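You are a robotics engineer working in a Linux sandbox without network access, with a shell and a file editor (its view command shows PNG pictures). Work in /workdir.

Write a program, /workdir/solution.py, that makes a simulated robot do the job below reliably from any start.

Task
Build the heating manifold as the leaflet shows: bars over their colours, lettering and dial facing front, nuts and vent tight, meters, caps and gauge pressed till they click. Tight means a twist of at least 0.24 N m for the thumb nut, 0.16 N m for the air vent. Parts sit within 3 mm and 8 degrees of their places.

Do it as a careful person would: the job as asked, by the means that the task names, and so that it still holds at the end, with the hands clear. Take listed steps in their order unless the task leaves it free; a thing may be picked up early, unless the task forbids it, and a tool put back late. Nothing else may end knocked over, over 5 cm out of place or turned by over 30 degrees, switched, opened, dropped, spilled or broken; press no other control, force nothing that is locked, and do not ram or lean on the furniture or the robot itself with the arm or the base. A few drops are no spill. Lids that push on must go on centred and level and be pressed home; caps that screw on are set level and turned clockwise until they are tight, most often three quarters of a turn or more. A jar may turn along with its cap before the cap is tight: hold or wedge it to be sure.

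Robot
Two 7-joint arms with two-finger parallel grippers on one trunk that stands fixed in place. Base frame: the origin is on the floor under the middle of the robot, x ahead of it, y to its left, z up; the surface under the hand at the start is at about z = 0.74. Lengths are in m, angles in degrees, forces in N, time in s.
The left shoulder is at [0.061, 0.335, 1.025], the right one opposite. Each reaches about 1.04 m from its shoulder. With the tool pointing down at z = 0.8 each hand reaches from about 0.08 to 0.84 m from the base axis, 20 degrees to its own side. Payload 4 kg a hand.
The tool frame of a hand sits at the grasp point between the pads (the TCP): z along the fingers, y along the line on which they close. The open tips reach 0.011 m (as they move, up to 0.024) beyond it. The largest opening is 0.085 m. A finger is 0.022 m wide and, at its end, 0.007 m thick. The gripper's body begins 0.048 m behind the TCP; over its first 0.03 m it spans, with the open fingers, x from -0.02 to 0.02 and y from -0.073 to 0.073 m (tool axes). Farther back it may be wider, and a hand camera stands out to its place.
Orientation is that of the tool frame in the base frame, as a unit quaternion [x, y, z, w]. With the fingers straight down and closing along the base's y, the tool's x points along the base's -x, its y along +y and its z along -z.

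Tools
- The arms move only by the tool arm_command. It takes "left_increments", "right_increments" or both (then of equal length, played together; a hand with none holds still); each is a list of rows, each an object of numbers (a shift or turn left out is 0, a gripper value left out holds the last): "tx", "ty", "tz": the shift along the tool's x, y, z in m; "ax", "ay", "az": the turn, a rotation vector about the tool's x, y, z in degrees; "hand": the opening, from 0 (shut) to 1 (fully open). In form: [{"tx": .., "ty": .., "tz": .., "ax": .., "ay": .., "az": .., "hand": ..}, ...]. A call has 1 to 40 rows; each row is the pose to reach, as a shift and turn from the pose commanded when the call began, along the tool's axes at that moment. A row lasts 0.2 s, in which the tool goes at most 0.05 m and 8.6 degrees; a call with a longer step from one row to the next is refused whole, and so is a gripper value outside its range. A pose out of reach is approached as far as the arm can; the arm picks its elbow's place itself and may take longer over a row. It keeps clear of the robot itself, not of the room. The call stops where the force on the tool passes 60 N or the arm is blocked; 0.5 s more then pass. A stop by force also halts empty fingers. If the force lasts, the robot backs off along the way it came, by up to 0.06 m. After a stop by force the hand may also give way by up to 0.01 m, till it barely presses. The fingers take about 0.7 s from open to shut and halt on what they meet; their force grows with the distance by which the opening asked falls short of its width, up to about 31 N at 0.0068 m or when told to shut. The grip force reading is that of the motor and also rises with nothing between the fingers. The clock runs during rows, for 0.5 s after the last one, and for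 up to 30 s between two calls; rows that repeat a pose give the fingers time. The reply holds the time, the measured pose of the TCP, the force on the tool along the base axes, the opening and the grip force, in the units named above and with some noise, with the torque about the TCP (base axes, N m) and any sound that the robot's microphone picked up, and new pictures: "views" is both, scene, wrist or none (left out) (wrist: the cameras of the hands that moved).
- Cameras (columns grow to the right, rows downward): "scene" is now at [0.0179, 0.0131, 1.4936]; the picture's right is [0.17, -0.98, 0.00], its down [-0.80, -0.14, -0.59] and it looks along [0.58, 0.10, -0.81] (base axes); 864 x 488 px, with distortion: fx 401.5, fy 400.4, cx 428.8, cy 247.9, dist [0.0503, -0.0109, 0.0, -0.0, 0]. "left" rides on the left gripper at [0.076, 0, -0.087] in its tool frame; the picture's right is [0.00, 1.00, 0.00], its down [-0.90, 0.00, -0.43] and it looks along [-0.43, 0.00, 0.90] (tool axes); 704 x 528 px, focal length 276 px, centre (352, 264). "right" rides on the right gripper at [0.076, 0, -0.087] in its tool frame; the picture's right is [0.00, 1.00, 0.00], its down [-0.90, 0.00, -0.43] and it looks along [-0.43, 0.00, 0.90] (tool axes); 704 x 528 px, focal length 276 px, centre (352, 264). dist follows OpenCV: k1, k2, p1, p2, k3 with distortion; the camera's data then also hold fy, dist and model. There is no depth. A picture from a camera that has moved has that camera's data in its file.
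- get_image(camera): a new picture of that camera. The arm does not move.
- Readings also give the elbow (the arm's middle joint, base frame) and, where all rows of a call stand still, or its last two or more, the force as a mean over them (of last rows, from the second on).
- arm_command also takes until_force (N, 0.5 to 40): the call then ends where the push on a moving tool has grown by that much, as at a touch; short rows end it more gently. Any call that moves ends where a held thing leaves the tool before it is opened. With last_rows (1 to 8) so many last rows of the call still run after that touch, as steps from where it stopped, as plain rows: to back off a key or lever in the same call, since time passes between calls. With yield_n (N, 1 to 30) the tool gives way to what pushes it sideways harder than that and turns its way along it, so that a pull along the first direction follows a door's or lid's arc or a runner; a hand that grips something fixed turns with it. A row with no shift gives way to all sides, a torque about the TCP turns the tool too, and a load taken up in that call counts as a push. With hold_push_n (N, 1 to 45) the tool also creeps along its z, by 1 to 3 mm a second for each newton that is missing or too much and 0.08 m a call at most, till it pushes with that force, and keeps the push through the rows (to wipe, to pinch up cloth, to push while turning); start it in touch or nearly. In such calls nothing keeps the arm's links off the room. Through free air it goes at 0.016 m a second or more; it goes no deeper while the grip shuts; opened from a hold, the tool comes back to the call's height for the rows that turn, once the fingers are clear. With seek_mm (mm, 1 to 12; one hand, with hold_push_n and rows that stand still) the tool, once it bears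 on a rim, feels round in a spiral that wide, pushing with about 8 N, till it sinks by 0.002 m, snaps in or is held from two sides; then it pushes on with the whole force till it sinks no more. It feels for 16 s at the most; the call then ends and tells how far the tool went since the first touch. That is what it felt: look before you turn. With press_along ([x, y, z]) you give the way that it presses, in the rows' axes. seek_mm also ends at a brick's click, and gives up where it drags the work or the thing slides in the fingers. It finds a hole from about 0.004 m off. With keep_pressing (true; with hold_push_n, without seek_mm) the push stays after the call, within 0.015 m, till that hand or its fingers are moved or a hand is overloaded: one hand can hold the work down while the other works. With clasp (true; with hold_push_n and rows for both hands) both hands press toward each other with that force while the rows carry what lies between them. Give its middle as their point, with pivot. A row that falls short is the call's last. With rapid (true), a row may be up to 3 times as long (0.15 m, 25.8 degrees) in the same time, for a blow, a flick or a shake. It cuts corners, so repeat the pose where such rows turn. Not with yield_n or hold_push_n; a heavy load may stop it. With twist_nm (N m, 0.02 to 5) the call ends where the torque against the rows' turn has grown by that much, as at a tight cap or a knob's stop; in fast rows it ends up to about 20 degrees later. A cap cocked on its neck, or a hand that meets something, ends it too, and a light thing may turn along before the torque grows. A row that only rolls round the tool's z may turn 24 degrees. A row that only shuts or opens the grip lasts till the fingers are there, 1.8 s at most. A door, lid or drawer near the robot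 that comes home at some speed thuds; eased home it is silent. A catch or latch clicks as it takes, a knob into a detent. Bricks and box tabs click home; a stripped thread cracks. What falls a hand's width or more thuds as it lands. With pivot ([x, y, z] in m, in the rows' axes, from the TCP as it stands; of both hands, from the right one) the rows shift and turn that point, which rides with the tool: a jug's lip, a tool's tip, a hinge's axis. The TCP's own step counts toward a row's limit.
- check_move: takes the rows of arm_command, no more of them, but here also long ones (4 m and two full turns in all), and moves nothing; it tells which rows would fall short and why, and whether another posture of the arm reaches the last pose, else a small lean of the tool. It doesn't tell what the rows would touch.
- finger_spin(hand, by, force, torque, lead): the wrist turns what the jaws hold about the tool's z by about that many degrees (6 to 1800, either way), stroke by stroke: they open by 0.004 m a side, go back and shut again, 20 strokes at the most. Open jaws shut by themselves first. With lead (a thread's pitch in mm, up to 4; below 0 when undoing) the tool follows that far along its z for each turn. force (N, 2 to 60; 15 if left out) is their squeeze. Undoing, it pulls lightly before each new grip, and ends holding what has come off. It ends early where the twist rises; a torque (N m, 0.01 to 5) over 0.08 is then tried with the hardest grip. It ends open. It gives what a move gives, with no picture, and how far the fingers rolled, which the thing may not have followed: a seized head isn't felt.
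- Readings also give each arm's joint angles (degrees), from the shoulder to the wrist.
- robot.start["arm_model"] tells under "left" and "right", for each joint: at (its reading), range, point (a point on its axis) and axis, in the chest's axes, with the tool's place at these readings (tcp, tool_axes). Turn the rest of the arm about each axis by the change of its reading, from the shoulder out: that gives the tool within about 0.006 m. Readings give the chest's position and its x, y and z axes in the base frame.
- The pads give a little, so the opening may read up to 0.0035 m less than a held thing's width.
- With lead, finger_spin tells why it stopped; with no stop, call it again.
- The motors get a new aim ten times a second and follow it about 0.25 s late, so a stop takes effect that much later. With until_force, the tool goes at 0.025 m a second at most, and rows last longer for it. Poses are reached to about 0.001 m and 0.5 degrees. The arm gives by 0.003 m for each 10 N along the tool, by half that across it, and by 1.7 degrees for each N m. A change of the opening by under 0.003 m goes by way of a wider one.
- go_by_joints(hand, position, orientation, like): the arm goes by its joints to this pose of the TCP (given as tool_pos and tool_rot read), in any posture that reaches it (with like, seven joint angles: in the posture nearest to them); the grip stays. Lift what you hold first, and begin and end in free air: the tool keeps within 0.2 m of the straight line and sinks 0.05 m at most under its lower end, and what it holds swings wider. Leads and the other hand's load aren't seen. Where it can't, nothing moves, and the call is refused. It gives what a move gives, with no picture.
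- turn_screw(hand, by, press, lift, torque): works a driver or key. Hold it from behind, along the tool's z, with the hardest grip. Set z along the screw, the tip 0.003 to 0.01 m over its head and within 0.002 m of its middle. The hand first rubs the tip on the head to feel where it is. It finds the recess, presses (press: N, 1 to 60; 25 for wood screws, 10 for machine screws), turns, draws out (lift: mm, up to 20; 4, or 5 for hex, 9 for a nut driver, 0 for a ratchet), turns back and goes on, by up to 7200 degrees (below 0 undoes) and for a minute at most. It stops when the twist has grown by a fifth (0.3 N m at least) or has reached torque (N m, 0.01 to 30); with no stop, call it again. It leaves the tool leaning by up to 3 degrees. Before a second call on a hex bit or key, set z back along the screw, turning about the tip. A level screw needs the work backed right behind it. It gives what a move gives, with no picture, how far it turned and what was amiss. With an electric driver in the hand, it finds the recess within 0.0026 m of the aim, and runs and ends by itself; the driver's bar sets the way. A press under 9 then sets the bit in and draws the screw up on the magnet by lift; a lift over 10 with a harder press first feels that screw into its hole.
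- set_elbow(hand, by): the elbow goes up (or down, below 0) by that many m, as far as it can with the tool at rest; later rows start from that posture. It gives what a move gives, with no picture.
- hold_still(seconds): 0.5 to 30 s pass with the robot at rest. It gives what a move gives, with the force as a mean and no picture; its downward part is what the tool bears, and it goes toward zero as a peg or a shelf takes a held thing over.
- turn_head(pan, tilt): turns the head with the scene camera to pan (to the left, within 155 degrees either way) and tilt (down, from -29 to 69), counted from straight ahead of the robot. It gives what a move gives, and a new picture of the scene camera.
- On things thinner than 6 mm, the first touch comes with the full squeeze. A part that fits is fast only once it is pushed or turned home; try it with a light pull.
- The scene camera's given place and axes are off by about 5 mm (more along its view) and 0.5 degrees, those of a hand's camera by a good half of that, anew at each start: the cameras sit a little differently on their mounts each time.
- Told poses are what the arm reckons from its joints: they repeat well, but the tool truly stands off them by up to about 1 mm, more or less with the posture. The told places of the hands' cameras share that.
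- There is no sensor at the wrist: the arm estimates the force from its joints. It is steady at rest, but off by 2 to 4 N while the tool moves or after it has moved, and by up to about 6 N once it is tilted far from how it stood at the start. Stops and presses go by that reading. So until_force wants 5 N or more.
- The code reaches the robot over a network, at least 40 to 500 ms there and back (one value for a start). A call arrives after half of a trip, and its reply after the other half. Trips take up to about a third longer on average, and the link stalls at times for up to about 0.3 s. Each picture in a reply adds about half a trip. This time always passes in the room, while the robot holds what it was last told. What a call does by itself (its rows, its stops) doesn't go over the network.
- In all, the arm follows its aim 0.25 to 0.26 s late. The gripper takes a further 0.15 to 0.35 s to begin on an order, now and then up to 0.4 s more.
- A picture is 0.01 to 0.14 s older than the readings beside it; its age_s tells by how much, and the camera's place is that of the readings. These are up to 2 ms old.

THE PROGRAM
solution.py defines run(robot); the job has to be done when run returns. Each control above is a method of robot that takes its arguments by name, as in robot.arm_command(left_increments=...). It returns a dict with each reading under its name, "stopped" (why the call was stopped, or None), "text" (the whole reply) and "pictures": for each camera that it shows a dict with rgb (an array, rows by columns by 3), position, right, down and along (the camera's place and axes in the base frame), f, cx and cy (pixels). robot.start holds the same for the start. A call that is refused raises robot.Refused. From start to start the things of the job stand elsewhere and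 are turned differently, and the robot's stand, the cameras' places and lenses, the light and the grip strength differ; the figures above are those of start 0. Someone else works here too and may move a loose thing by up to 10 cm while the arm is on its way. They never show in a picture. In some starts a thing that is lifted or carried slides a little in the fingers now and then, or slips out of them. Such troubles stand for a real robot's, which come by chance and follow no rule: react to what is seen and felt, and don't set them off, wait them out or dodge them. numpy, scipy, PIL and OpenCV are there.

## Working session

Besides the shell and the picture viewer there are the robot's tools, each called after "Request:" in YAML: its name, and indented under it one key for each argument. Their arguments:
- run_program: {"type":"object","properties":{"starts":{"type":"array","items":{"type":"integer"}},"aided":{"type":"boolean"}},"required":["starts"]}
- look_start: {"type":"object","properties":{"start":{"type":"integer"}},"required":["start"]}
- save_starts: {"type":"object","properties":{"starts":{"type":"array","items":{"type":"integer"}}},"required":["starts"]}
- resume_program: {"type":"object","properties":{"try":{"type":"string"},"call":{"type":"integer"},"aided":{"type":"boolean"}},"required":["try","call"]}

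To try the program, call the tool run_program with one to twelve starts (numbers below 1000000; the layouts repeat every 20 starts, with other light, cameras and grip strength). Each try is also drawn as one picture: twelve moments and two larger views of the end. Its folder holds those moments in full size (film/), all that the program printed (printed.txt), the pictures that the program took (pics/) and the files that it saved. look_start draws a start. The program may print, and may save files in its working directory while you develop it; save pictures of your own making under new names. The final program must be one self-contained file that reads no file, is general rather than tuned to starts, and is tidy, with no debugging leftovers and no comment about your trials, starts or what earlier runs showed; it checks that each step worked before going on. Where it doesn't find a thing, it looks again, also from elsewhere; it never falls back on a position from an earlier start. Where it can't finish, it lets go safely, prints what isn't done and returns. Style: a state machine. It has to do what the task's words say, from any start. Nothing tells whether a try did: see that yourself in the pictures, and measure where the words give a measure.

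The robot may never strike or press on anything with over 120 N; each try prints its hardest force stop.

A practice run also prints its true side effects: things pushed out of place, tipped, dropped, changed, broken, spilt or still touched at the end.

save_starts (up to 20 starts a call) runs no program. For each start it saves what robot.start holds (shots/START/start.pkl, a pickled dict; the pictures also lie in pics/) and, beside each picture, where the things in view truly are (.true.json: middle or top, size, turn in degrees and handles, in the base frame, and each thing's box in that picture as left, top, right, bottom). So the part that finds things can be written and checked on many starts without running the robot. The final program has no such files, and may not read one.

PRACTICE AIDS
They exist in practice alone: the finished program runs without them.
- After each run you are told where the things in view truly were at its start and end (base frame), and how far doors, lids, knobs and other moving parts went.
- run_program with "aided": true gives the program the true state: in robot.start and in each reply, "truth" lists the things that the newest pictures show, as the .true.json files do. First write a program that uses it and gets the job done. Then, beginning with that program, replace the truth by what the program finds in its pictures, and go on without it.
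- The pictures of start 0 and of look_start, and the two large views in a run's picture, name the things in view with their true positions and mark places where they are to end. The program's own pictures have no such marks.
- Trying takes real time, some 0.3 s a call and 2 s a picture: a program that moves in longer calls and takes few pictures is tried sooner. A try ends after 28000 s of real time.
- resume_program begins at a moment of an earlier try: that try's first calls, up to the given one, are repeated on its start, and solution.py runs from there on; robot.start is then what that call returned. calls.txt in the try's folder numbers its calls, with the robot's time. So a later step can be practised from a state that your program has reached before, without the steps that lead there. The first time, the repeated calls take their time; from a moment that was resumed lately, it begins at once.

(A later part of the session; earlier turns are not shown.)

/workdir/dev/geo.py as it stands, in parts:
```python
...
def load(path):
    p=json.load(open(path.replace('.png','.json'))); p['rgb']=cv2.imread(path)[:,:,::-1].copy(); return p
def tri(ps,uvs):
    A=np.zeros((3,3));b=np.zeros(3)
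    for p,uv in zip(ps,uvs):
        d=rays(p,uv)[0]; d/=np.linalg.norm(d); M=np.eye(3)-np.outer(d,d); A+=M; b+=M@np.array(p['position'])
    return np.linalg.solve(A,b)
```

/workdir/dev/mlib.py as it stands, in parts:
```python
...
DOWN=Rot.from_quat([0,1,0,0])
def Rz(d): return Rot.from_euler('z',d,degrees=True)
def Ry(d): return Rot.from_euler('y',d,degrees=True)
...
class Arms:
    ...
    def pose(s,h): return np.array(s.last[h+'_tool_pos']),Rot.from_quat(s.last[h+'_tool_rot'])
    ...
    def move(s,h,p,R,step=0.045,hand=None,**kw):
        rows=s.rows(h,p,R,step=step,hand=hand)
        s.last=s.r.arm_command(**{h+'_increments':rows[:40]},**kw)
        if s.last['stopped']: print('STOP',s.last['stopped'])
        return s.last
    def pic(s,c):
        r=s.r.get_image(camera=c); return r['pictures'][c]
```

Request:
run_program:
  starts: [0]
  aided: true

```text
start 0: the program ran to its end; ended at 14 s after 6 calls; force stops 0; side effects: none; picture: runs/003_start0/film.png
truly, at the start (base frame, m): manifold bracket middle [0.616, 0.057, 0.789], turned -87.0 degrees; red manifold bar middle [0.738, 0.44, 0.78], turned -97.0 degrees; blue manifold bar middle [0.666, 0.449, 0.78], turned -97.0 degrees; clamp strap middle [0.464, 0.347, 0.748], turned 85.0 degrees; clamp strap middle [0.363, 0.064, 0.748], turned -169.0 degrees; red lock collar middle [0.482, 0.123, 0.752], turned 165.0 degrees; valve insert middle [0.438, -0.07, 0.755], turned 133.0 degrees; red lock collar middle [0.493, -0.203, 0.752], turned -5.0 degrees; valve insert middle [0.809, -0.411, 0.755], turned -171.0 degrees; red lock collar middle [0.826, -0.283, 0.752], turned -145.0 degrees; valve insert middle [0.638, -0.136, 0.755], turned -61.0 degrees; thumb nut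 middle [0.437, 0.448, 0.749], turned -100.0 degrees; thumb nut middle [0.545, 0.473, 0.749], turned -97.0 degrees; flow meter middle [0.735, -0.2, 0.775], turned -93.0 degrees; blue valve cap middle [0.561, -0.182, 0.759], turned 29.0 degrees; flow meter middle [0.732, -0.26, 0.775], turned -93.0 degrees
truly, at the end (base frame, m): manifold bracket middle [0.616, 0.057, 0.789], turned -87.0 degrees; red manifold bar middle [0.738, 0.44, 0.78], turned -97.0 degrees; blue manifold bar middle [0.666, 0.449, 0.78], turned -97.0 degrees; clamp strap middle [0.464, 0.347, 0.748], turned 85.0 degrees; clamp strap middle [0.363, 0.064, 0.748], turned -169.0 degrees; red lock collar middle [0.482, 0.123, 0.752], turned 165.0 degrees; valve insert middle [0.438, -0.07, 0.755], turned 133.0 degrees; red lock collar middle [0.493, -0.203, 0.752], turned -5.0 degrees; valve insert middle [0.809, -0.411, 0.755], turned -171.0 degrees; red lock collar middle [0.826, -0.283, 0.752], turned -145.0 degrees; valve insert middle [0.638, -0.136, 0.755], turned -61.0 degrees; thumb nut middle [0.437, 0.448, 0.749], turned -100.0 degrees; thumb nut middle [0.545, 0.473, 0.749], turned -97.0 degrees; flow meter middle [0.735, -0.2, 0.775], turned -93.0 degrees; blue valve cap middle [0.561, -0.182, 0.759], turned 29.0 degrees; flow meter middle [0.732, -0.26, 0.775], turned -93.0 degrees
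ow a turn about the tool's z of: [60.0, -360.0]
chest position: [-0.0001, 0.0001, 1.0248]
chest axes: [[1.0, 0.0, 0.0001], [0.0, 1.0, 0.0], [-0.0001, 0.0, 1.0]]
head pan, tilt: [10.0, 54.1]
[{'name': 'manifold bracket', 'centre': [0.616, 0.057, 0.789], 'size': [0.3, 0.164, 0.098], 'yaw': -87.0, 'tilt': 0, 'foot_top_z': [0.74, 0.838]}, {'name': 'red manifold bar', 'centre': [0.738, 0.44, 0.78], 'size': [0.312, 0.041, 0.064], 'yaw': -97.0, 'tilt': 0, 'foot_top_z': [0.748, 0.812]}, {'name': 'blue manifold bar', 'centre': [0.666, 0.449, 0.78], 'size': [0.312, 0.041, 0.064], 'yaw': -97.0, 'tilt': 0, 'foot_top_z': [0.748, 0.812]}, {'name': 'clamp strap', 'centre': [0.464, 0.347, 0.748], 'size': [0.02, 0.136, 0.016], 'yaw': 85.0, 'tilt': 0, 'foot_top_z': [0.74, 0.756]}, {'name': 'clamp strap', 'centre': [0.363, 0.064, 0.748], 'size': [0.02, 0.136, 0.016], 'yaw': -169.0, 'tilt': 0, 'foot_top_z': [0.74, 0.756]}, {'name': 'red lock collar', 'centre': [0.482, 0.123, 0.752], 'size': [0.034, 0.034, 0.024], 'yaw': 165.0, 'tilt': 0, 'foot_top_z': [0.74, 0.764]}, {'name': 'valve insert', 'centre': [0.438, -0.07, 0.755], 'size': [0.023, 0.02, 0.03], 'yaw': 133.0, 'tilt': 0, 'foot_top_z': [0.74, 0.77]}, {'name': 'red lock collar', 'centre': [0.493, -0.203, 0.752], 'size': [0.034, 0.034, 0.024], 'yaw': -5.0, 'tilt': 0, 'foot_top_z': [0.74, 0.764]}, {'name': 'valve insert', 'centre': [0.809, -0.411, 0.755], 'size': [0.023, 0.02, 0.03], 'yaw': -171.0, 'tilt': 0, 'foot_top_z': [0.74, 0.77]}, {'name': 'red lock collar', 'centre': [0.826, -0.283, 0.752], 'size': [0.034, 0.034, 0.024], 'yaw': -145.0, 'tilt': 0, 'foot_top_z': [0.74, 0.764]}, {'name': 'valve insert', 'centre': [0.638, -0.136, 0.755], 'size': [0.023, 0.02, 0.03], 'yaw': -61.0, 'tilt': 0, 'foot_top_z': [0.74, 0.77]}, {'name': 'thumb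 nut', 'centre': [0.437, 0.448, 0.749], 'size': [0.032, 0.032, 0.018], 'yaw': -100.0, 'tilt': 0, 'foot_top_z': [0.74, 0.758]}, {'name': 'thumb nut', 'centre': [0.545, 0.473, 0.749], 'size': [0.032, 0.032, 0.018], 'yaw': -97.0, 'tilt': 0, 'foot_top_z': [0.74, 0.758]}, {'name': 'flow meter', 'centre': [0.735, -0.2, 0.775], 'size': [0.025, 0.022, 0.061], 'yaw': -93.0, 'tilt': 0, 'foot_top_z': [0.745, 0.806]}, {'name': 'blue valve cap', 'centre': [0.561, -0.182, 0.759], 'size': [0.034, 0.034, 0.038], 'yaw': 29.0, 'tilt': 0, 'foot_top_z': [0.74, 0.778]}, {'name': 'flow meter', 'centre': [0.732, -0.26, 0.775], 'size': [0.025, 0.022, 0.061], 'yaw': -93.0, 'tilt': 0, 'foot_top_z': [0.745, 0.806]}]
```

```bash
cd /workdir && ls runs/003_start0 runs/003_start0/pics && cat runs/003_start0/calls.txt | cut -c1-200 && sed -n 2,25p runs/003_start0/printed.txt && python3 -c "
import cv2,glob,numpy as np
fs=sorted(glob.glob('runs/003_start0/pics/*left.png')+glob.glob('runs/003_start0/pics/*right.png'))
fs=[f for f in fs if '000_' not in f]
print(fs)
ims=[cv2.imread(f)[::-1,::-1] for f in fs]
cv2.imwrite('dev/a.png',np.vstack([np.hstack([ims[0],ims[2]]),np.hstack([ims[1],ims[3]])]))
"
```

```text
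runs/003_start0:
calls.txt
film
film.png
pics
printed.txt
solution.py

runs/003_start0/pics:
000_left.json
000_left.png
000_right.json
000_right.png
000_scene.json
000_scene.png
001_left.json
001_left.png
002_left.json
002_left.png
005_right.json
005_right.png
006_right.json
006_right.png
007_scene.json
007_scene.png
1 2.5 s arm_command
2 3.6 s arm_command
3 6.2 s arm_command
4 8.9 s arm_command
5 10.4 s arm_command
6 13.4 s arm_command
time_s: 2.5
left_tool_pos: [0.7741, 0.1554, 1.0019]
left_tool_rot: [-0.002, 0.939, 0.001, 0.343]
left_ft_force: [0.6, 1.0, -2.7]
left_ft_torque: [0.16, -0.29, -0.16]
left_gripper_width: 0.0852
left_finger_force: 0.1
left_joint angles: [13.5, 37.6, -9.3, 75.4, 34.3, 33.0, 137.4]
left_elbow: [0.3099, 0.275, 1.359]
right_tool_pos: [0.3997, -0.2273, 1.1071]
right_tool_rot: [0.0, 1.0, 0.0, 0.001]
right_ft_force: [-1.2, -0.7, 0.3]
right_ft_torque: [-0.02, -0.33, 0.04]
right_gripper_width: 0.0852
right_finger_force: 0.1
right_joint angles: [-40.0, 18.3, -76.4, 87.8, 17.8, 87.8, 143.6]
right_elbow: [0.15, -0.419, 1.4261]
left joints allow a turn about the tool's z of: [50.0, -360.0]
chest position: [0.0, 0.0001, 1.0248]
chest axes: [[1.0, 0.0, 0.0], [0.0, 1.0, 0.0], [0.0, 0.0, 1.0]]
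head pan, tilt: [10.0, 54.1]
time_s: 3.6
left_tool_pos: [0.7738, 0.1545, 0.9128]
left_tool_rot: [0.001, 0.94, -0.002, 0.341]
['runs/003_start0/pics/001_left.png', 'runs/003_start0/pics/002_left.png', 'runs/003_start0/pics/005_right.png', 'runs/003_start0/pics/006_right.png']
```

View /workdir/dev/a.png

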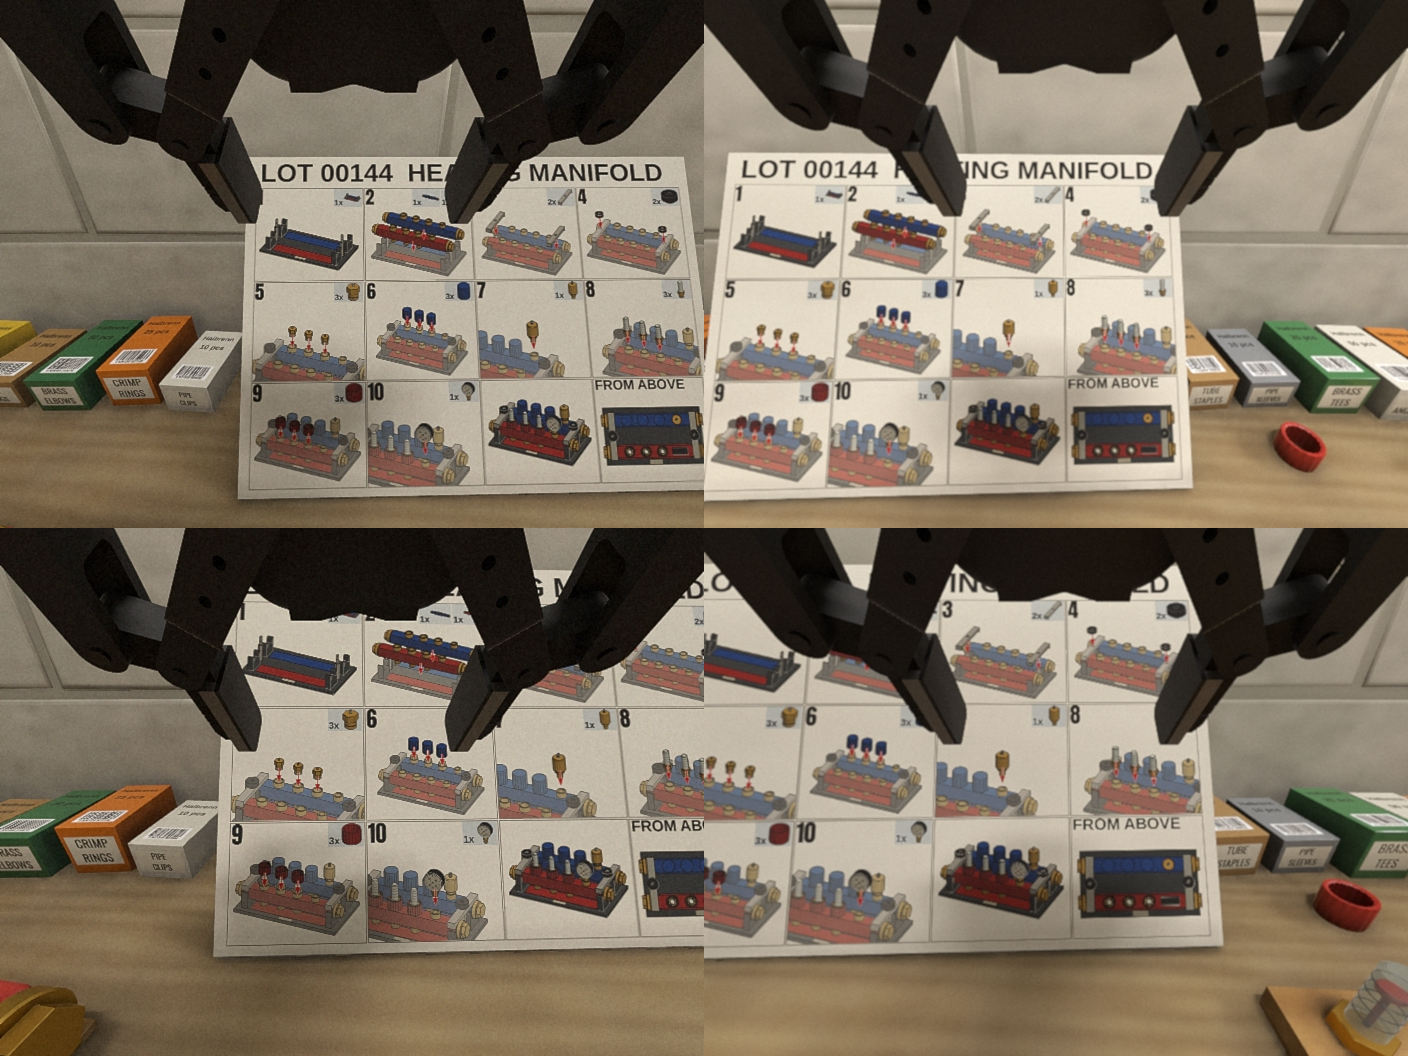

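```bash
cd /workdir && python3 -c "
import sys; sys.path.insert(0,'dev')
from geo import *
a=load('runs/003_start0/pics/001_left.png');b=load('runs/003_start0/pics/005_right.png');c=load('runs/003_start0/pics/002_left.png')
f=lambda u,v:[703-u,527-v]
print(tri([a,b],[f(684,157),f(1166-704,155)]))
print(tri([a,b],[f(583,196),f(1072-704,195)]))
print(tri([a,b],[f(595,380),f(1067-704,378)]))
print(tri([a,c],[f(238,499),f(214,957-528)]))
"
cat dev/mlib.py > solution.py && cat >> solution.py <<'EOF'
CAM=np.array([0.076,0,-0.087])
AL=np.array([-0.4323,0,0.9017])
def look(A,h,tgt,dist,pitch,yaw,up=False):
    R=Rz(yaw)*Ry(-pitch)*DOWN
    c=np.array(tgt)-dist*R.apply(AL)
    p=c-R.apply(CAM)
    if up:
        p0,R0=A.pose(h); A.move(h,[p0[0],p0[1],1.0],R0); A.move(h,[p[0],p[1],1.0],R)
    A.move(h,p,R)
    print(h,tgt,np.round(p,3),A.last[h+'_tool_pos'])
    return A.pic(h)
def run(robot):
    A=Arms(robot)
    A.move('right',[0.45,-0.35,1.05],DOWN)
    # bracket
    for t,d,p,y in [([0.616,0.19,0.79],0.17,-20,0),([0.616,0.19,0.79],0.18,20,0),([0.616,0.19,0.79],0.18,20,90),([0.616,0.057,0.76],0.25,-25,0),([0.616,0.057,0.77],0.25,25,0),
                    ([0.70,0.44,0.80],0.22,-25,0),([0.666,0.44,0.78],0.2,35,0),([0.666,0.33,0.78],0.17,35,0),([0.7,0.3,0.78],0.17,35,90),
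                    ([0.464,0.347,0.748],0.16,20,-70),([0.437,0.448,0.749],0.14,20,0)]:
        look(A,'left',t,d,p,y,up=True)
    A.move('left',[0.45,0.45,1.05],DOWN)
    for t,d,p,y in [([0.438,-0.07,0.755],0.14,35,0),([0.493,-0.203,0.752],0.14,20,0),([0.561,-0.182,0.77],0.14,35,0),([0.735,-0.23,0.78],0.16,35,0),([0.70,-0.38,0.79],0.17,35,0),([0.70,-0.3,0.79],0.22,-25,0),([0.70,-0.38,0.79],0.17,30,-90)]:
        look(A,'right',t,d,p,y,up=True)
    A.move('right',[0.45,-0.35,1.05],DOWN,views='scene')
EOF
```

```text
[ 0.93425594 -0.15175262  1.00456486]
[ 0.92763912 -0.06544328  0.9694258 ]
[ 0.84164973 -0.06054313  0.82398581]
[0.79020418 0.25227287 0.73883512]
```

Request:
run_program:
  starts: [0]

```text
start 0: the program ran to its end; ended at 112 s after 75 calls; force stops 0; side effects: none; picture: runs/004_start0/film.png
truly, at the start (base frame, m): manifold bracket middle [0.616, 0.057, 0.789], turned -87.0 degrees; red manifold bar middle [0.738, 0.44, 0.78], turned -97.0 degrees; blue manifold bar middle [0.666, 0.449, 0.78], turned -97.0 degrees; clamp strap middle [0.464, 0.347, 0.748], turned 85.0 degrees; clamp strap middle [0.363, 0.064, 0.748], turned -169.0 degrees; red lock collar middle [0.482, 0.123, 0.752], turned 165.0 degrees; valve insert middle [0.438, -0.07, 0.755], turned 133.0 degrees; red lock collar middle [0.493, -0.203, 0.752], turned -5.0 degrees; valve insert middle [0.809, -0.411, 0.755], turned -171.0 degrees; red lock collar middle [0.826, -0.283, 0.752], turned -145.0 degrees; valve insert middle [0.638, -0.136, 0.755], turned -61.0 degrees; thumb nut middle [0.437, 0.448, 0.749], turned -100.0 degrees; thumb nut middle [0.545, 0.473, 0.749], turned -97.0 degrees; flow meter middle [0.735, -0.2, 0.775], turned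 -93.0 degrees; blue valve cap middle [0.561, -0.182, 0.759], turned 29.0 degrees; flow meter middle [0.732, -0.26, 0.775], turned -93.0 degrees
truly, at the end (base frame, m): manifold bracket middle [0.616, 0.057, 0.789], turned -87.0 degrees; red manifold bar middle [0.738, 0.44, 0.78], turned -97.0 degrees; blue manifold bar middle [0.666, 0.449, 0.78], turned -97.0 degrees; clamp strap middle [0.464, 0.347, 0.748], turned 85.0 degrees; clamp strap middle [0.363, 0.064, 0.748], turned -169.0 degrees; red lock collar middle [0.482, 0.123, 0.752], turned 165.0 degrees; valve insert middle [0.438, -0.07, 0.755], turned 133.0 degrees; red lock collar middle [0.493, -0.203, 0.752], turned -5.0 degrees; valve insert middle [0.809, -0.411, 0.755], turned -171.0 degrees; red lock collar middle [0.826, -0.283, 0.752], turned -145.0 degrees; valve insert middle [0.638, -0.136, 0.755], turned -61.0 degrees; thumb nut middle [0.437, 0.448, 0.749], turned -100.0 degrees; thumb nut middle [0.545, 0.473, 0.749], turned -97.0 degrees; flow meter middle [0.735, -0.2, 0.775], turned -93.0 degrees; blue valve cap middle [0.561, -0.182, 0.759], turned 29.0 degrees; flow meter middle [0.732, -0.26, 0.775], turned -93.0 degrees
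left [0.616, 0.19, 0.79] [0.641 0.19  0.851] [0.6415, 0.1903, 0.8516]
left [0.616, 0.19, 0.79] [0.589 0.19  0.86 ] [0.5895, 0.1898, 0.8609]
left [0.616, 0.19, 0.79] [0.616 0.163 0.86 ] [0.6163, 0.1624, 0.8603]
left [0.616, 0.057, 0.76] [0.645 0.057 0.899] [0.6322, 0.0961, 0.9878]
left [0.616, 0.057, 0.77] [0.528 0.057 0.882] [0.5278, 0.0559, 0.8814]
left [0.7, 0.44, 0.8] [0.73  0.44  0.909] [0.6744, 0.3396, 0.9951]
left [0.666, 0.44, 0.78] [0.604 0.44  0.85 ] [0.6036, 0.4407, 0.8504]
left [0.666, 0.33, 0.78] [0.63  0.33  0.836] [0.629, 0.3293, 0.8359]
left [0.7, 0.3, 0.78] [0.7   0.264 0.836] [0.6994, 0.2646, 0.8355]
STOP stopped in row 18 (left hand): the arm was blocked (upper arm on something outside); the commanded pose is now the measured one
STOP stopped in row 2 (left hand): the arm was blocked (upper arm on something outside); the commanded pose is now the measured one
left [0.464, 0.347, 0.748] [0.459 0.359 0.804] [0.495, 0.3194, 0.9868]
STOP stopped in row 3 (left hand): the arm was blocked; the commanded pose is now the measured one
STOP stopped in row 3 (left hand): the arm was blocked (upper arm on something outside); the commanded pose is now the measured one
left [0.437, 0.448, 0.749] [0.438 0.448 0.791] [0.4801, 0.3448, 0.9704]
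right [0.438, -0.07, 0.755] [ 0.428 -0.07   0.796] [0.4276, -0.071, 0.7963]
right [0.493, -0.203, 0.752] [ 0.494 -0.203  0.794] [0.4928, -0.2042, 0.7939]
right [0.561, -0.182, 0.77] [ 0.551 -0.182  0.811] [0.5519, -0.1821, 0.8112]
right [0.735, -0.23, 0.78] [ 0.708 -0.23   0.831] [0.7095, -0.2311, 0.8297]
right [0.7, -0.38, 0.79] [ 0.664 -0.38   0.846] [0.6644, -0.3792, 0.8457]
right [0.7, -0.3, 0.79] [ 0.73  -0.3    0.899] [0.7074, -0.326, 0.9986]
right [0.7, -0.38, 0.79] [ 0.7   -0.349  0.849] [0.7005, -0.3487, 0.8481]
```

```bash
cd /workdir && cat > dev/mont.py <<'EOF'
import cv2,glob,numpy as np,sys,os
def mont(fs,out,cols=3,flip=True,crop=None,scale=1):
    ims=[]
    for f in fs:
        im=cv2.imread(f)
        if crop: im=im[crop[1]:crop[3],crop[0]:crop[2]]
        if flip: im=im[::-1,::-1]
        im=cv2.resize(im,None,fx=scale,fy=scale,interpolation=cv2.INTER_CUBIC if scale>1 else cv2.INTER_AREA).copy()
        cv2.putText(im,os.path.basename(f)[:-4],(5,20),0,0.6,(0,255,255),2); ims.append(im)
    H=max(i.shape[0] for i in ims);W=max(i.shape[1] for i in ims)
    ims=[np.pad(i,((0,H-i.shape[0]),(0,W-i.shape[1]),(0,0))) for i in ims]
    while len(ims)%cols: ims.append(np.zeros_like(ims[0]))
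    cv2.imwrite(out,np.vstack([np.hstack(ims[i:i+cols]) for i in range(0,len(ims),cols)]))
EOF
python3 -c "
import sys,glob; sys.path.insert(0,'dev')
from mont import *
fs=sorted(glob.glob('runs/004_start0/pics/*left.png'))[1:]
print(fs)
mont([fs[i] for i in (0,1,2,4)],'dev/a.png',2)
mont([fs[i] for i in (5,6,7,8)],'dev/b.png',2)
fs=sorted(glob.glob('runs/004_start0/pics/*right.png'))[1:]
mont([fs[i] for i in (0,1,2,3,4,6)],'dev/c.png',2)
"
```

```text
['runs/004_start0/pics/006_left.png', 'runs/004_start0/pics/011_left.png', 'runs/004_start0/pics/016_left.png', 'runs/004_start0/pics/021_left.png', 'runs/004_start0/pics/026_left.png', 'runs/004_start0/pics/031_left.png', 'runs/004_start0/pics/036_left.png', 'runs/004_start0/pics/041_left.png', 'runs/004_start0/pics/046_left.png', 'runs/004_start0/pics/051_left.png', 'runs/004_start0/pics/056_left.png']
```

View /workdir/dev/a.png

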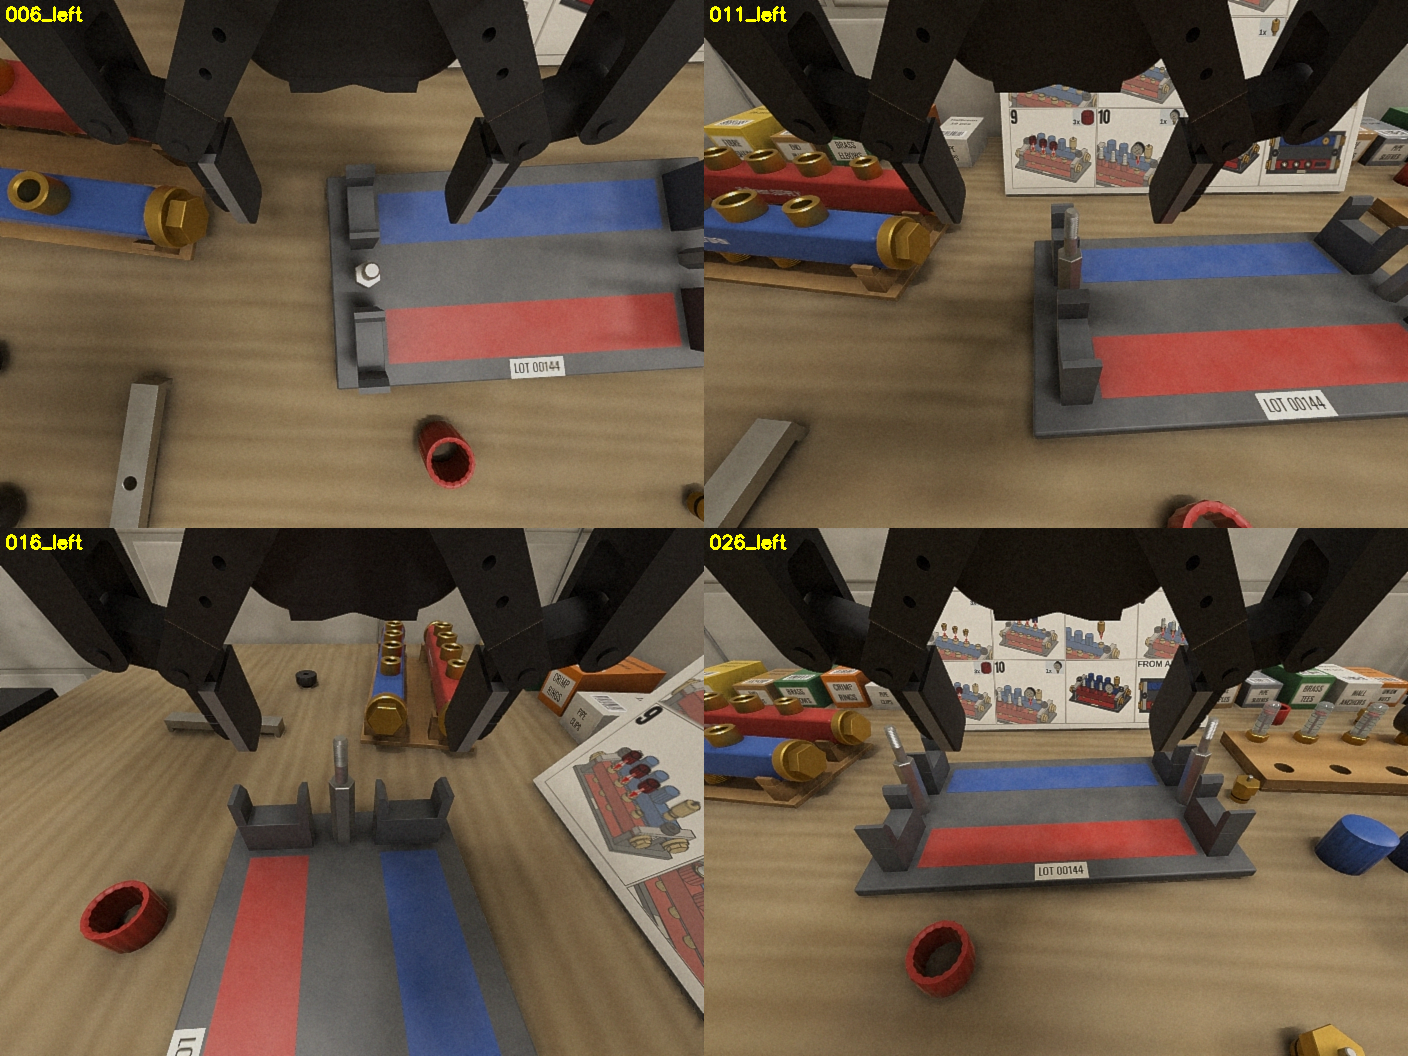

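View /workdir/dev/b.png

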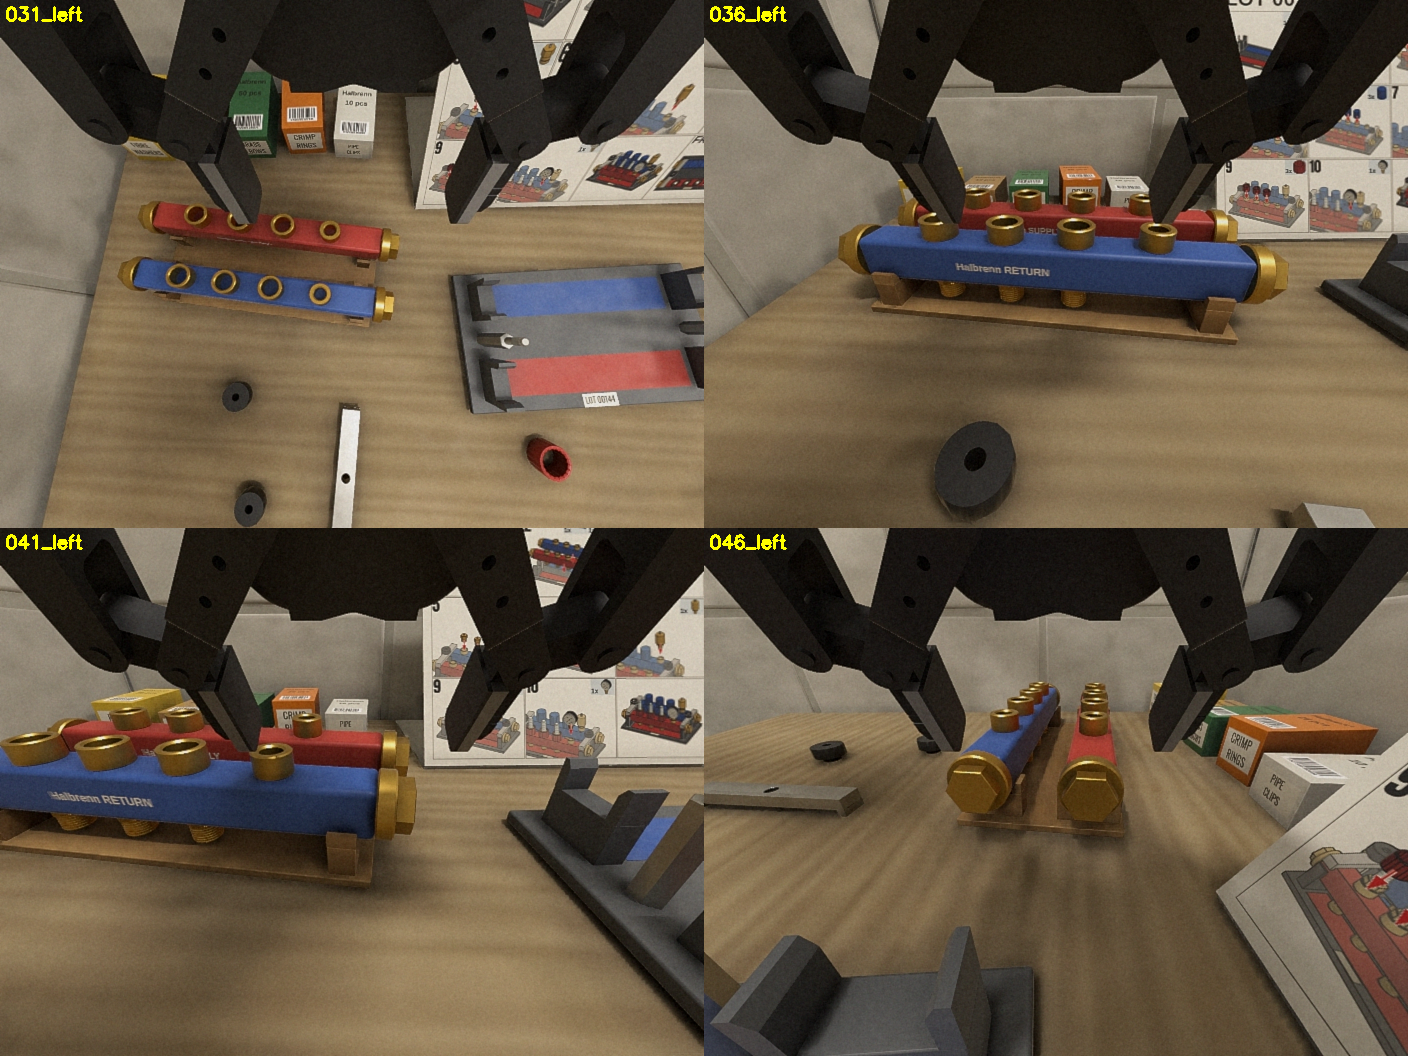

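View /workdir/dev/c.png

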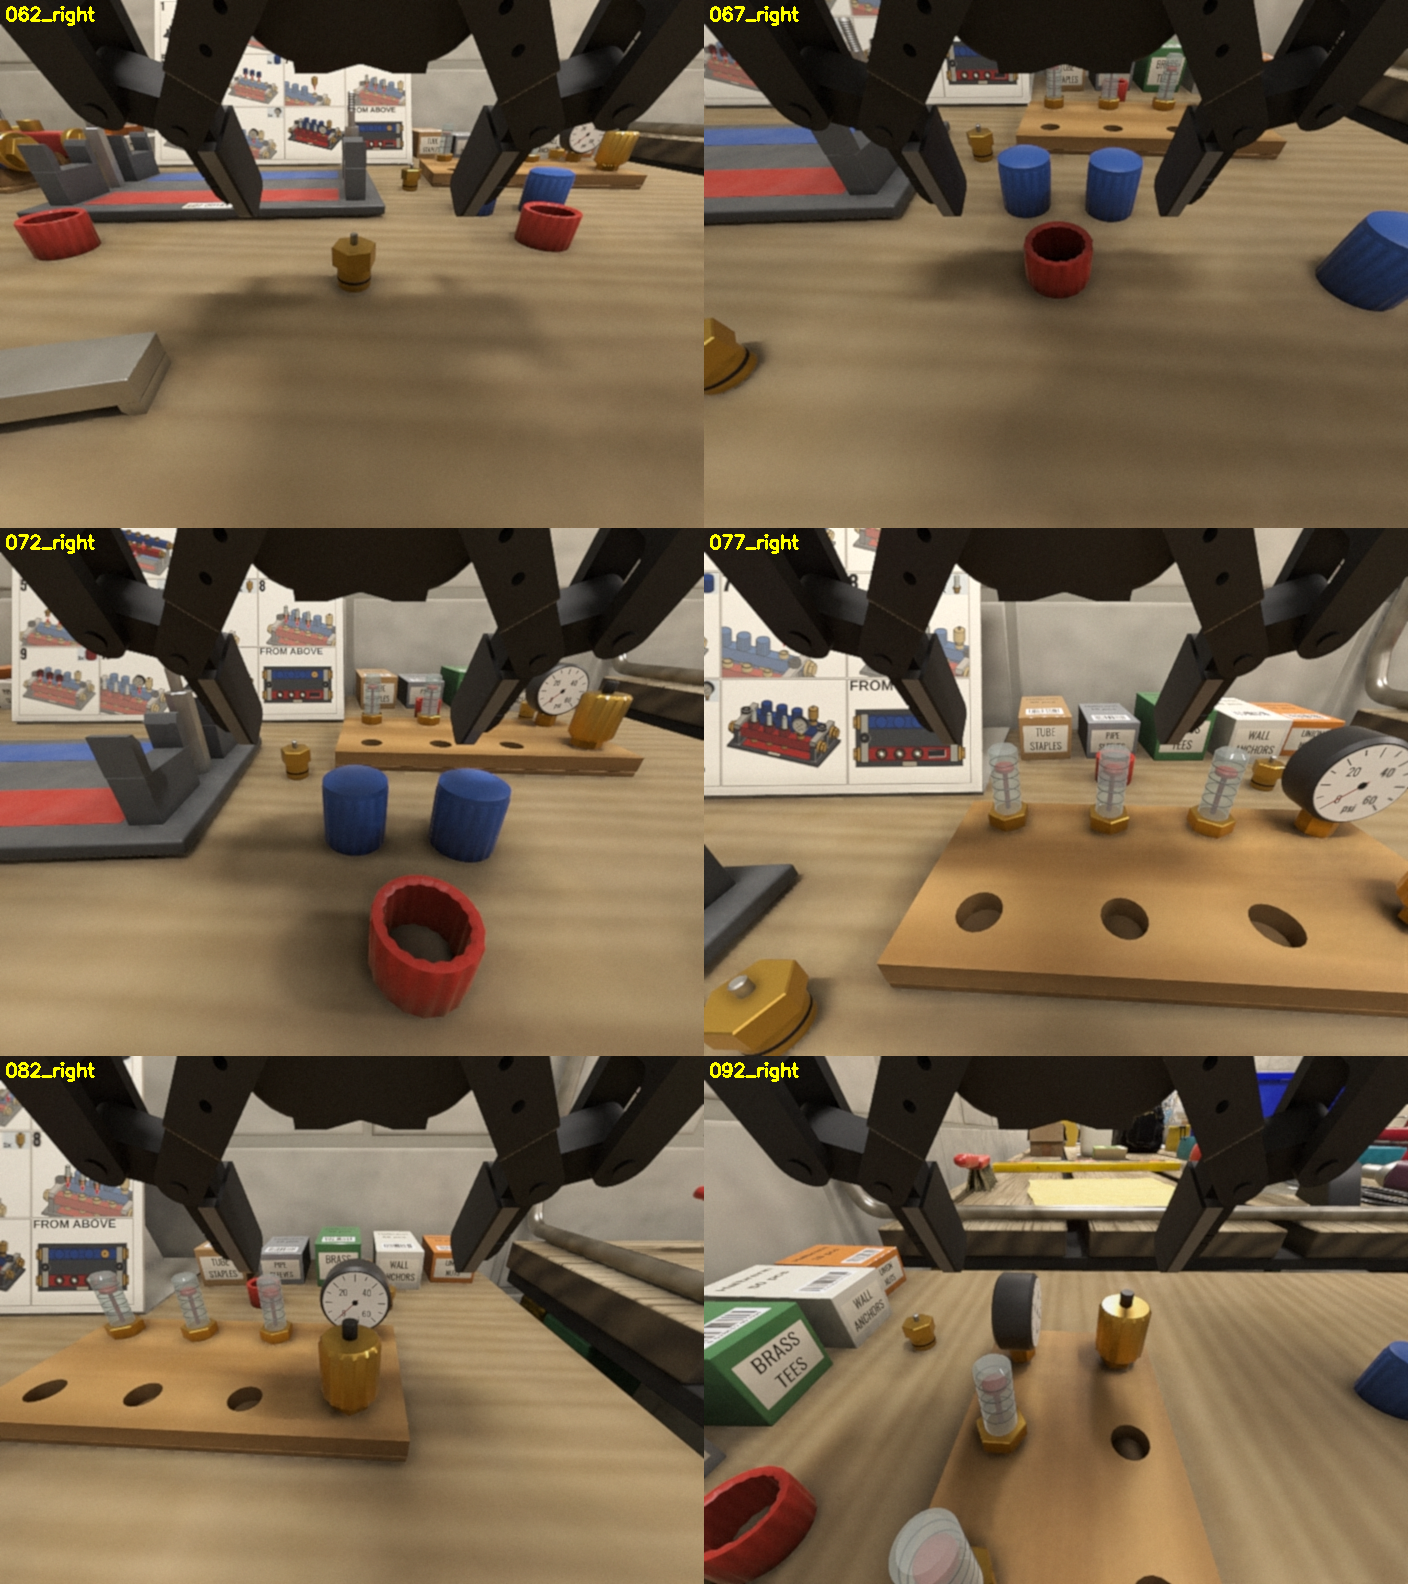

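```bash
cd /workdir && python3 -c "
import pickle,numpy as np,json
from scipy.spatial.transform import Rotation as Rot
for i in range(20):
    s=pickle.load(open(f'shots/{i}/start.pkl','rb'))
    o=f'{i} '
    for h in ('left','right'):
        p=s['pictures'][h]; R=Rot.from_quat(s[h+'_tool_rot'])
        o+=f\"{h[0]} f{p['f']} {p['cx']},{p['cy']} {p.get('dist')} {np.round(R.inv().apply(p['position']-np.array(s[h+'_tool_pos']))*1000,1)} {np.round(R.inv().apply(p['along']),3)} tool{np.round(s[h+'_tool_pos'],2)} j7 {s[h+'_joint angles'][6]:.0f} \"
    p=s['pictures']['scene']
    print(o, 'S',p['f'],s['chest position'][2])
" | cut -c1-260; grep -n "" runs/004_start0/calls.txt | sed -n 36,42p
```

```text
0 l f275.6 352.0,264.0 None [ 76.5  -0.1 -86.1] [-0.432  0.001  0.902] tool[0.44 0.12 1.1 ] j7 145 r f275.6 352.0,264.0 None [ 75.5   0.8 -86.7] [-0.432  0.002  0.902] tool[ 0.4  -0.23  1.11] j7 144  S 401.5 1.0248
1 l f275.6 352.0,264.0 None [ 76.2   0.3 -86.5] [-0.43   0.     0.903] tool[0.51 0.19 1.04] j7 150 r f275.6 352.0,264.0 None [ 75.3   0.1 -86.9] [-0.432  0.001  0.902] tool[ 0.43 -0.15  1.11] j7 146  S 327.5 1.0248
2 l f275.6 352.0,264.0 None [ 76.1   0.3 -86.1] [-0.43   0.     0.903] tool[0.45 0.11 1.12] j7 143 r f275.6 352.0,264.0 None [ 75.9  -0.7 -86.9] [-0.431  0.     0.902] tool[ 0.53 -0.41  1.02] j7 -139  S 312.8 1.0248
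3 l f275.6 352.0,264.0 None [ 76.6   0.1 -86.6] [-0.43  -0.     0.903] tool[0.49 0.23 1.05] j7 158 r f275.6 352.0,264.0 None [ 76.1   0.2 -86.9] [-0.431  0.     0.903] tool[ 0.43 -0.16  1.12] j7 146  S 346.7 1.0249
4 l f275.6 352.0,264.0 None [ 76.4   0.2 -86.3] [-0.431  0.001  0.902] tool[0.42 0.18 1.12] j7 154 r f275.6 352.0,264.0 None [ 77.1  -0.1 -86.9] [-0.431  0.     0.902] tool[ 0.37 -0.68  1.03] j7 -126  S 305.7 1.0247
5 l f275.6 352.0,264.0 None [ 75.3   0.1 -84.9] [-0.432 -0.001  0.902] tool[0.44 0.14 1.1 ] j7 145 r f275.6 352.0,264.0 None [ 76.2  -0.7 -86.7] [-0.433 -0.     0.902] tool[ 0.48 -0.26  1.07] j7 138  S 330.5 1.0248
6 l f275.6 352.0,264.0 None [ 76.2  -0.1 -86.4] [-0.432  0.001  0.902] tool[0.4  0.22 1.12] j7 134 r f275.6 352.0,264.0 None [ 77.2   0.6 -87. ] [-0.432  0.001  0.902] tool[ 0.42 -0.19  1.08] j7 137  S 393.3 1.0247
7 l f275.6 352.0,264.0 None [ 76.5   0.1 -86.2] [-0.431  0.     0.902] tool[0.48 0.25 1.07] j7 163 r f275.6 352.0,264.0 None [ 75.7   0.6 -87.1] [-0.431  0.001  0.902] tool[ 0.44 -0.12  1.04] j7 139  S 300.9 1.025
8 l f275.6 352.0,264.0 None [ 76.3   0.1 -86.3] [-0.432 -0.002  0.902] tool[0.48 0.25 1.07] j7 161 r f275.6 352.0,264.0 None [ 75.5  -0.8 -87.1] [-0.43  -0.003  0.903] tool[ 0.5  -0.22  1.04] j7 140  S 348.5 1.0248
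9 l f275.6 352.0,264.0 None [ 76.3   0.1 -86.3] [-0.429  0.     0.903] tool[0.42 0.2  1.09] j7 132 r f275.6 352.0,264.0 None [ 75.9  -0.7 -86.9] [-0.429  0.001  0.903] tool[ 0.49 -0.24  1.07] j7 142  S 293.9 1.0248
10 l f275.6 352.0,264.0 None [ 76.6   0.3 -86.3] [-0.431 -0.     0.902] tool[0.44 0.12 1.09] j7 143 r f275.6 352.0,264.0 None [ 75.5  -0.5 -86.6] [-0.431  0.001  0.902] tool[ 0.45 -0.31  1.08] j7 143  S 339.3 1.0248
11 l f275.6 352.0,264.0 None [ 76.3   0.1 -86.3] [-0.431 -0.001  0.902] tool[0.42 0.19 1.11] j7 154 r f275.6 352.0,264.0 None [ 75.8  -0.8 -87.1] [-0.431 -0.001  0.902] tool[ 0.31 -0.57  1.06] j7 -136  S 292.1 1.0249
12 l f275.6 352.0,264.0 None [ 76.3   0.2 -86.5] [-0.429  0.001  0.903] tool[0.52 0.16 1.03] j7 143 r f275.6 352.0,264.0 None [ 77.   -0.1 -86.7] [-0.43  -0.     0.903] tool[ 0.38 -0.26  1.12] j7 136  S 358.2 1.0248
13 l f275.6 352.0,264.0 None [ 76.1   0.  -86.4] [-0.429 -0.001  0.903] tool[0.5  0.21 1.05] j7 155 r f275.6 352.0,264.0 None [ 76.9  -1.2 -86.9] [-0.43  -0.001  0.903] tool[ 0.48 -0.26  1.08] j7 139  S 352.8 1.0247
14 l f275.6 352.0,264.0 None [ 76.3  -0.2 -86.3] [-0.43  -0.002  0.903] tool[0.5  0.21 1.03] j7 132 r f275.6 352.0,264.0 None [ 76.2   0.9 -86.9] [-0.431 -0.001  0.902] tool[ 0.43 -0.15  1.12] j7 146  S 363.0 1.0248
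15 l f275.6 352.0,264.0 None [ 76.2  -0.3 -86.3] [-0.431 -0.001  0.902] tool[0.49 0.24 1.07] j7 153 r f275.6 352.0,264.0 None [ 76.    0.4 -87. ] [-0.431 -0.001  0.902] tool[ 0.52 -0.15  1.02] j7 143  S 378.8 1.0249
16 l f275.6 352.0,264.0 None [ 76.5   0.3 -86.3] [-0.43  -0.002  0.903] tool[0.44 0.13 1.04] j7 139 r f275.6 352.0,264.0 None [ 76.5   0.9 -86.6] [-0.43  -0.001  0.903] tool[ 0.43 -0.17  1.09] j7 142  S 292.1 1.0249
17 l f275.6 352.0,264.0 None [ 75.9   0.2 -86.5] [-0.429 -0.001  0.903] tool[0.49 0.24 1.02] j7 158 r f275.6 352.0,264.0 None [ 76.7  -0.6 -86.8] [-0.429 -0.001  0.903] tool[ 0.41 -0.21  1.1 ] j7 140  S 372.9 1.0248
18 l f275.6 352.0,264.0 None [ 76.4  -0.1 -86.5] [-0.43   0.001  0.903] tool[0.48 0.26 1.06] j7 155 r f275.6 352.0,264.0 None [ 76.3  -0.6 -87.3] [-0.431  0.002  0.902] tool[ 0.51 -0.19  1.02] j7 143  S 359.9 1.0248
19 l f275.6 352.0,264.0 None [ 76.2   0.1 -86.4] [-0.429 -0.001  0.903] tool[0.54 0.07 1.04] j7 142 r f275.6 352.0,264.0 None [ 77.3   0.2 -87.1] [-0.429 -0.001  0.903] tool[ 0.32 -0.72  1.04] j7 -117  S 356.8 1.0248
36:36 52.2 s arm_command
37:37 52.4 s get_image
38:38 54.7 s arm_command
39:39 59.9 s arm_command
40:40 61.9 s arm_command
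41:41 62.1 s get_image
42:42 63.0 s arm_command
```

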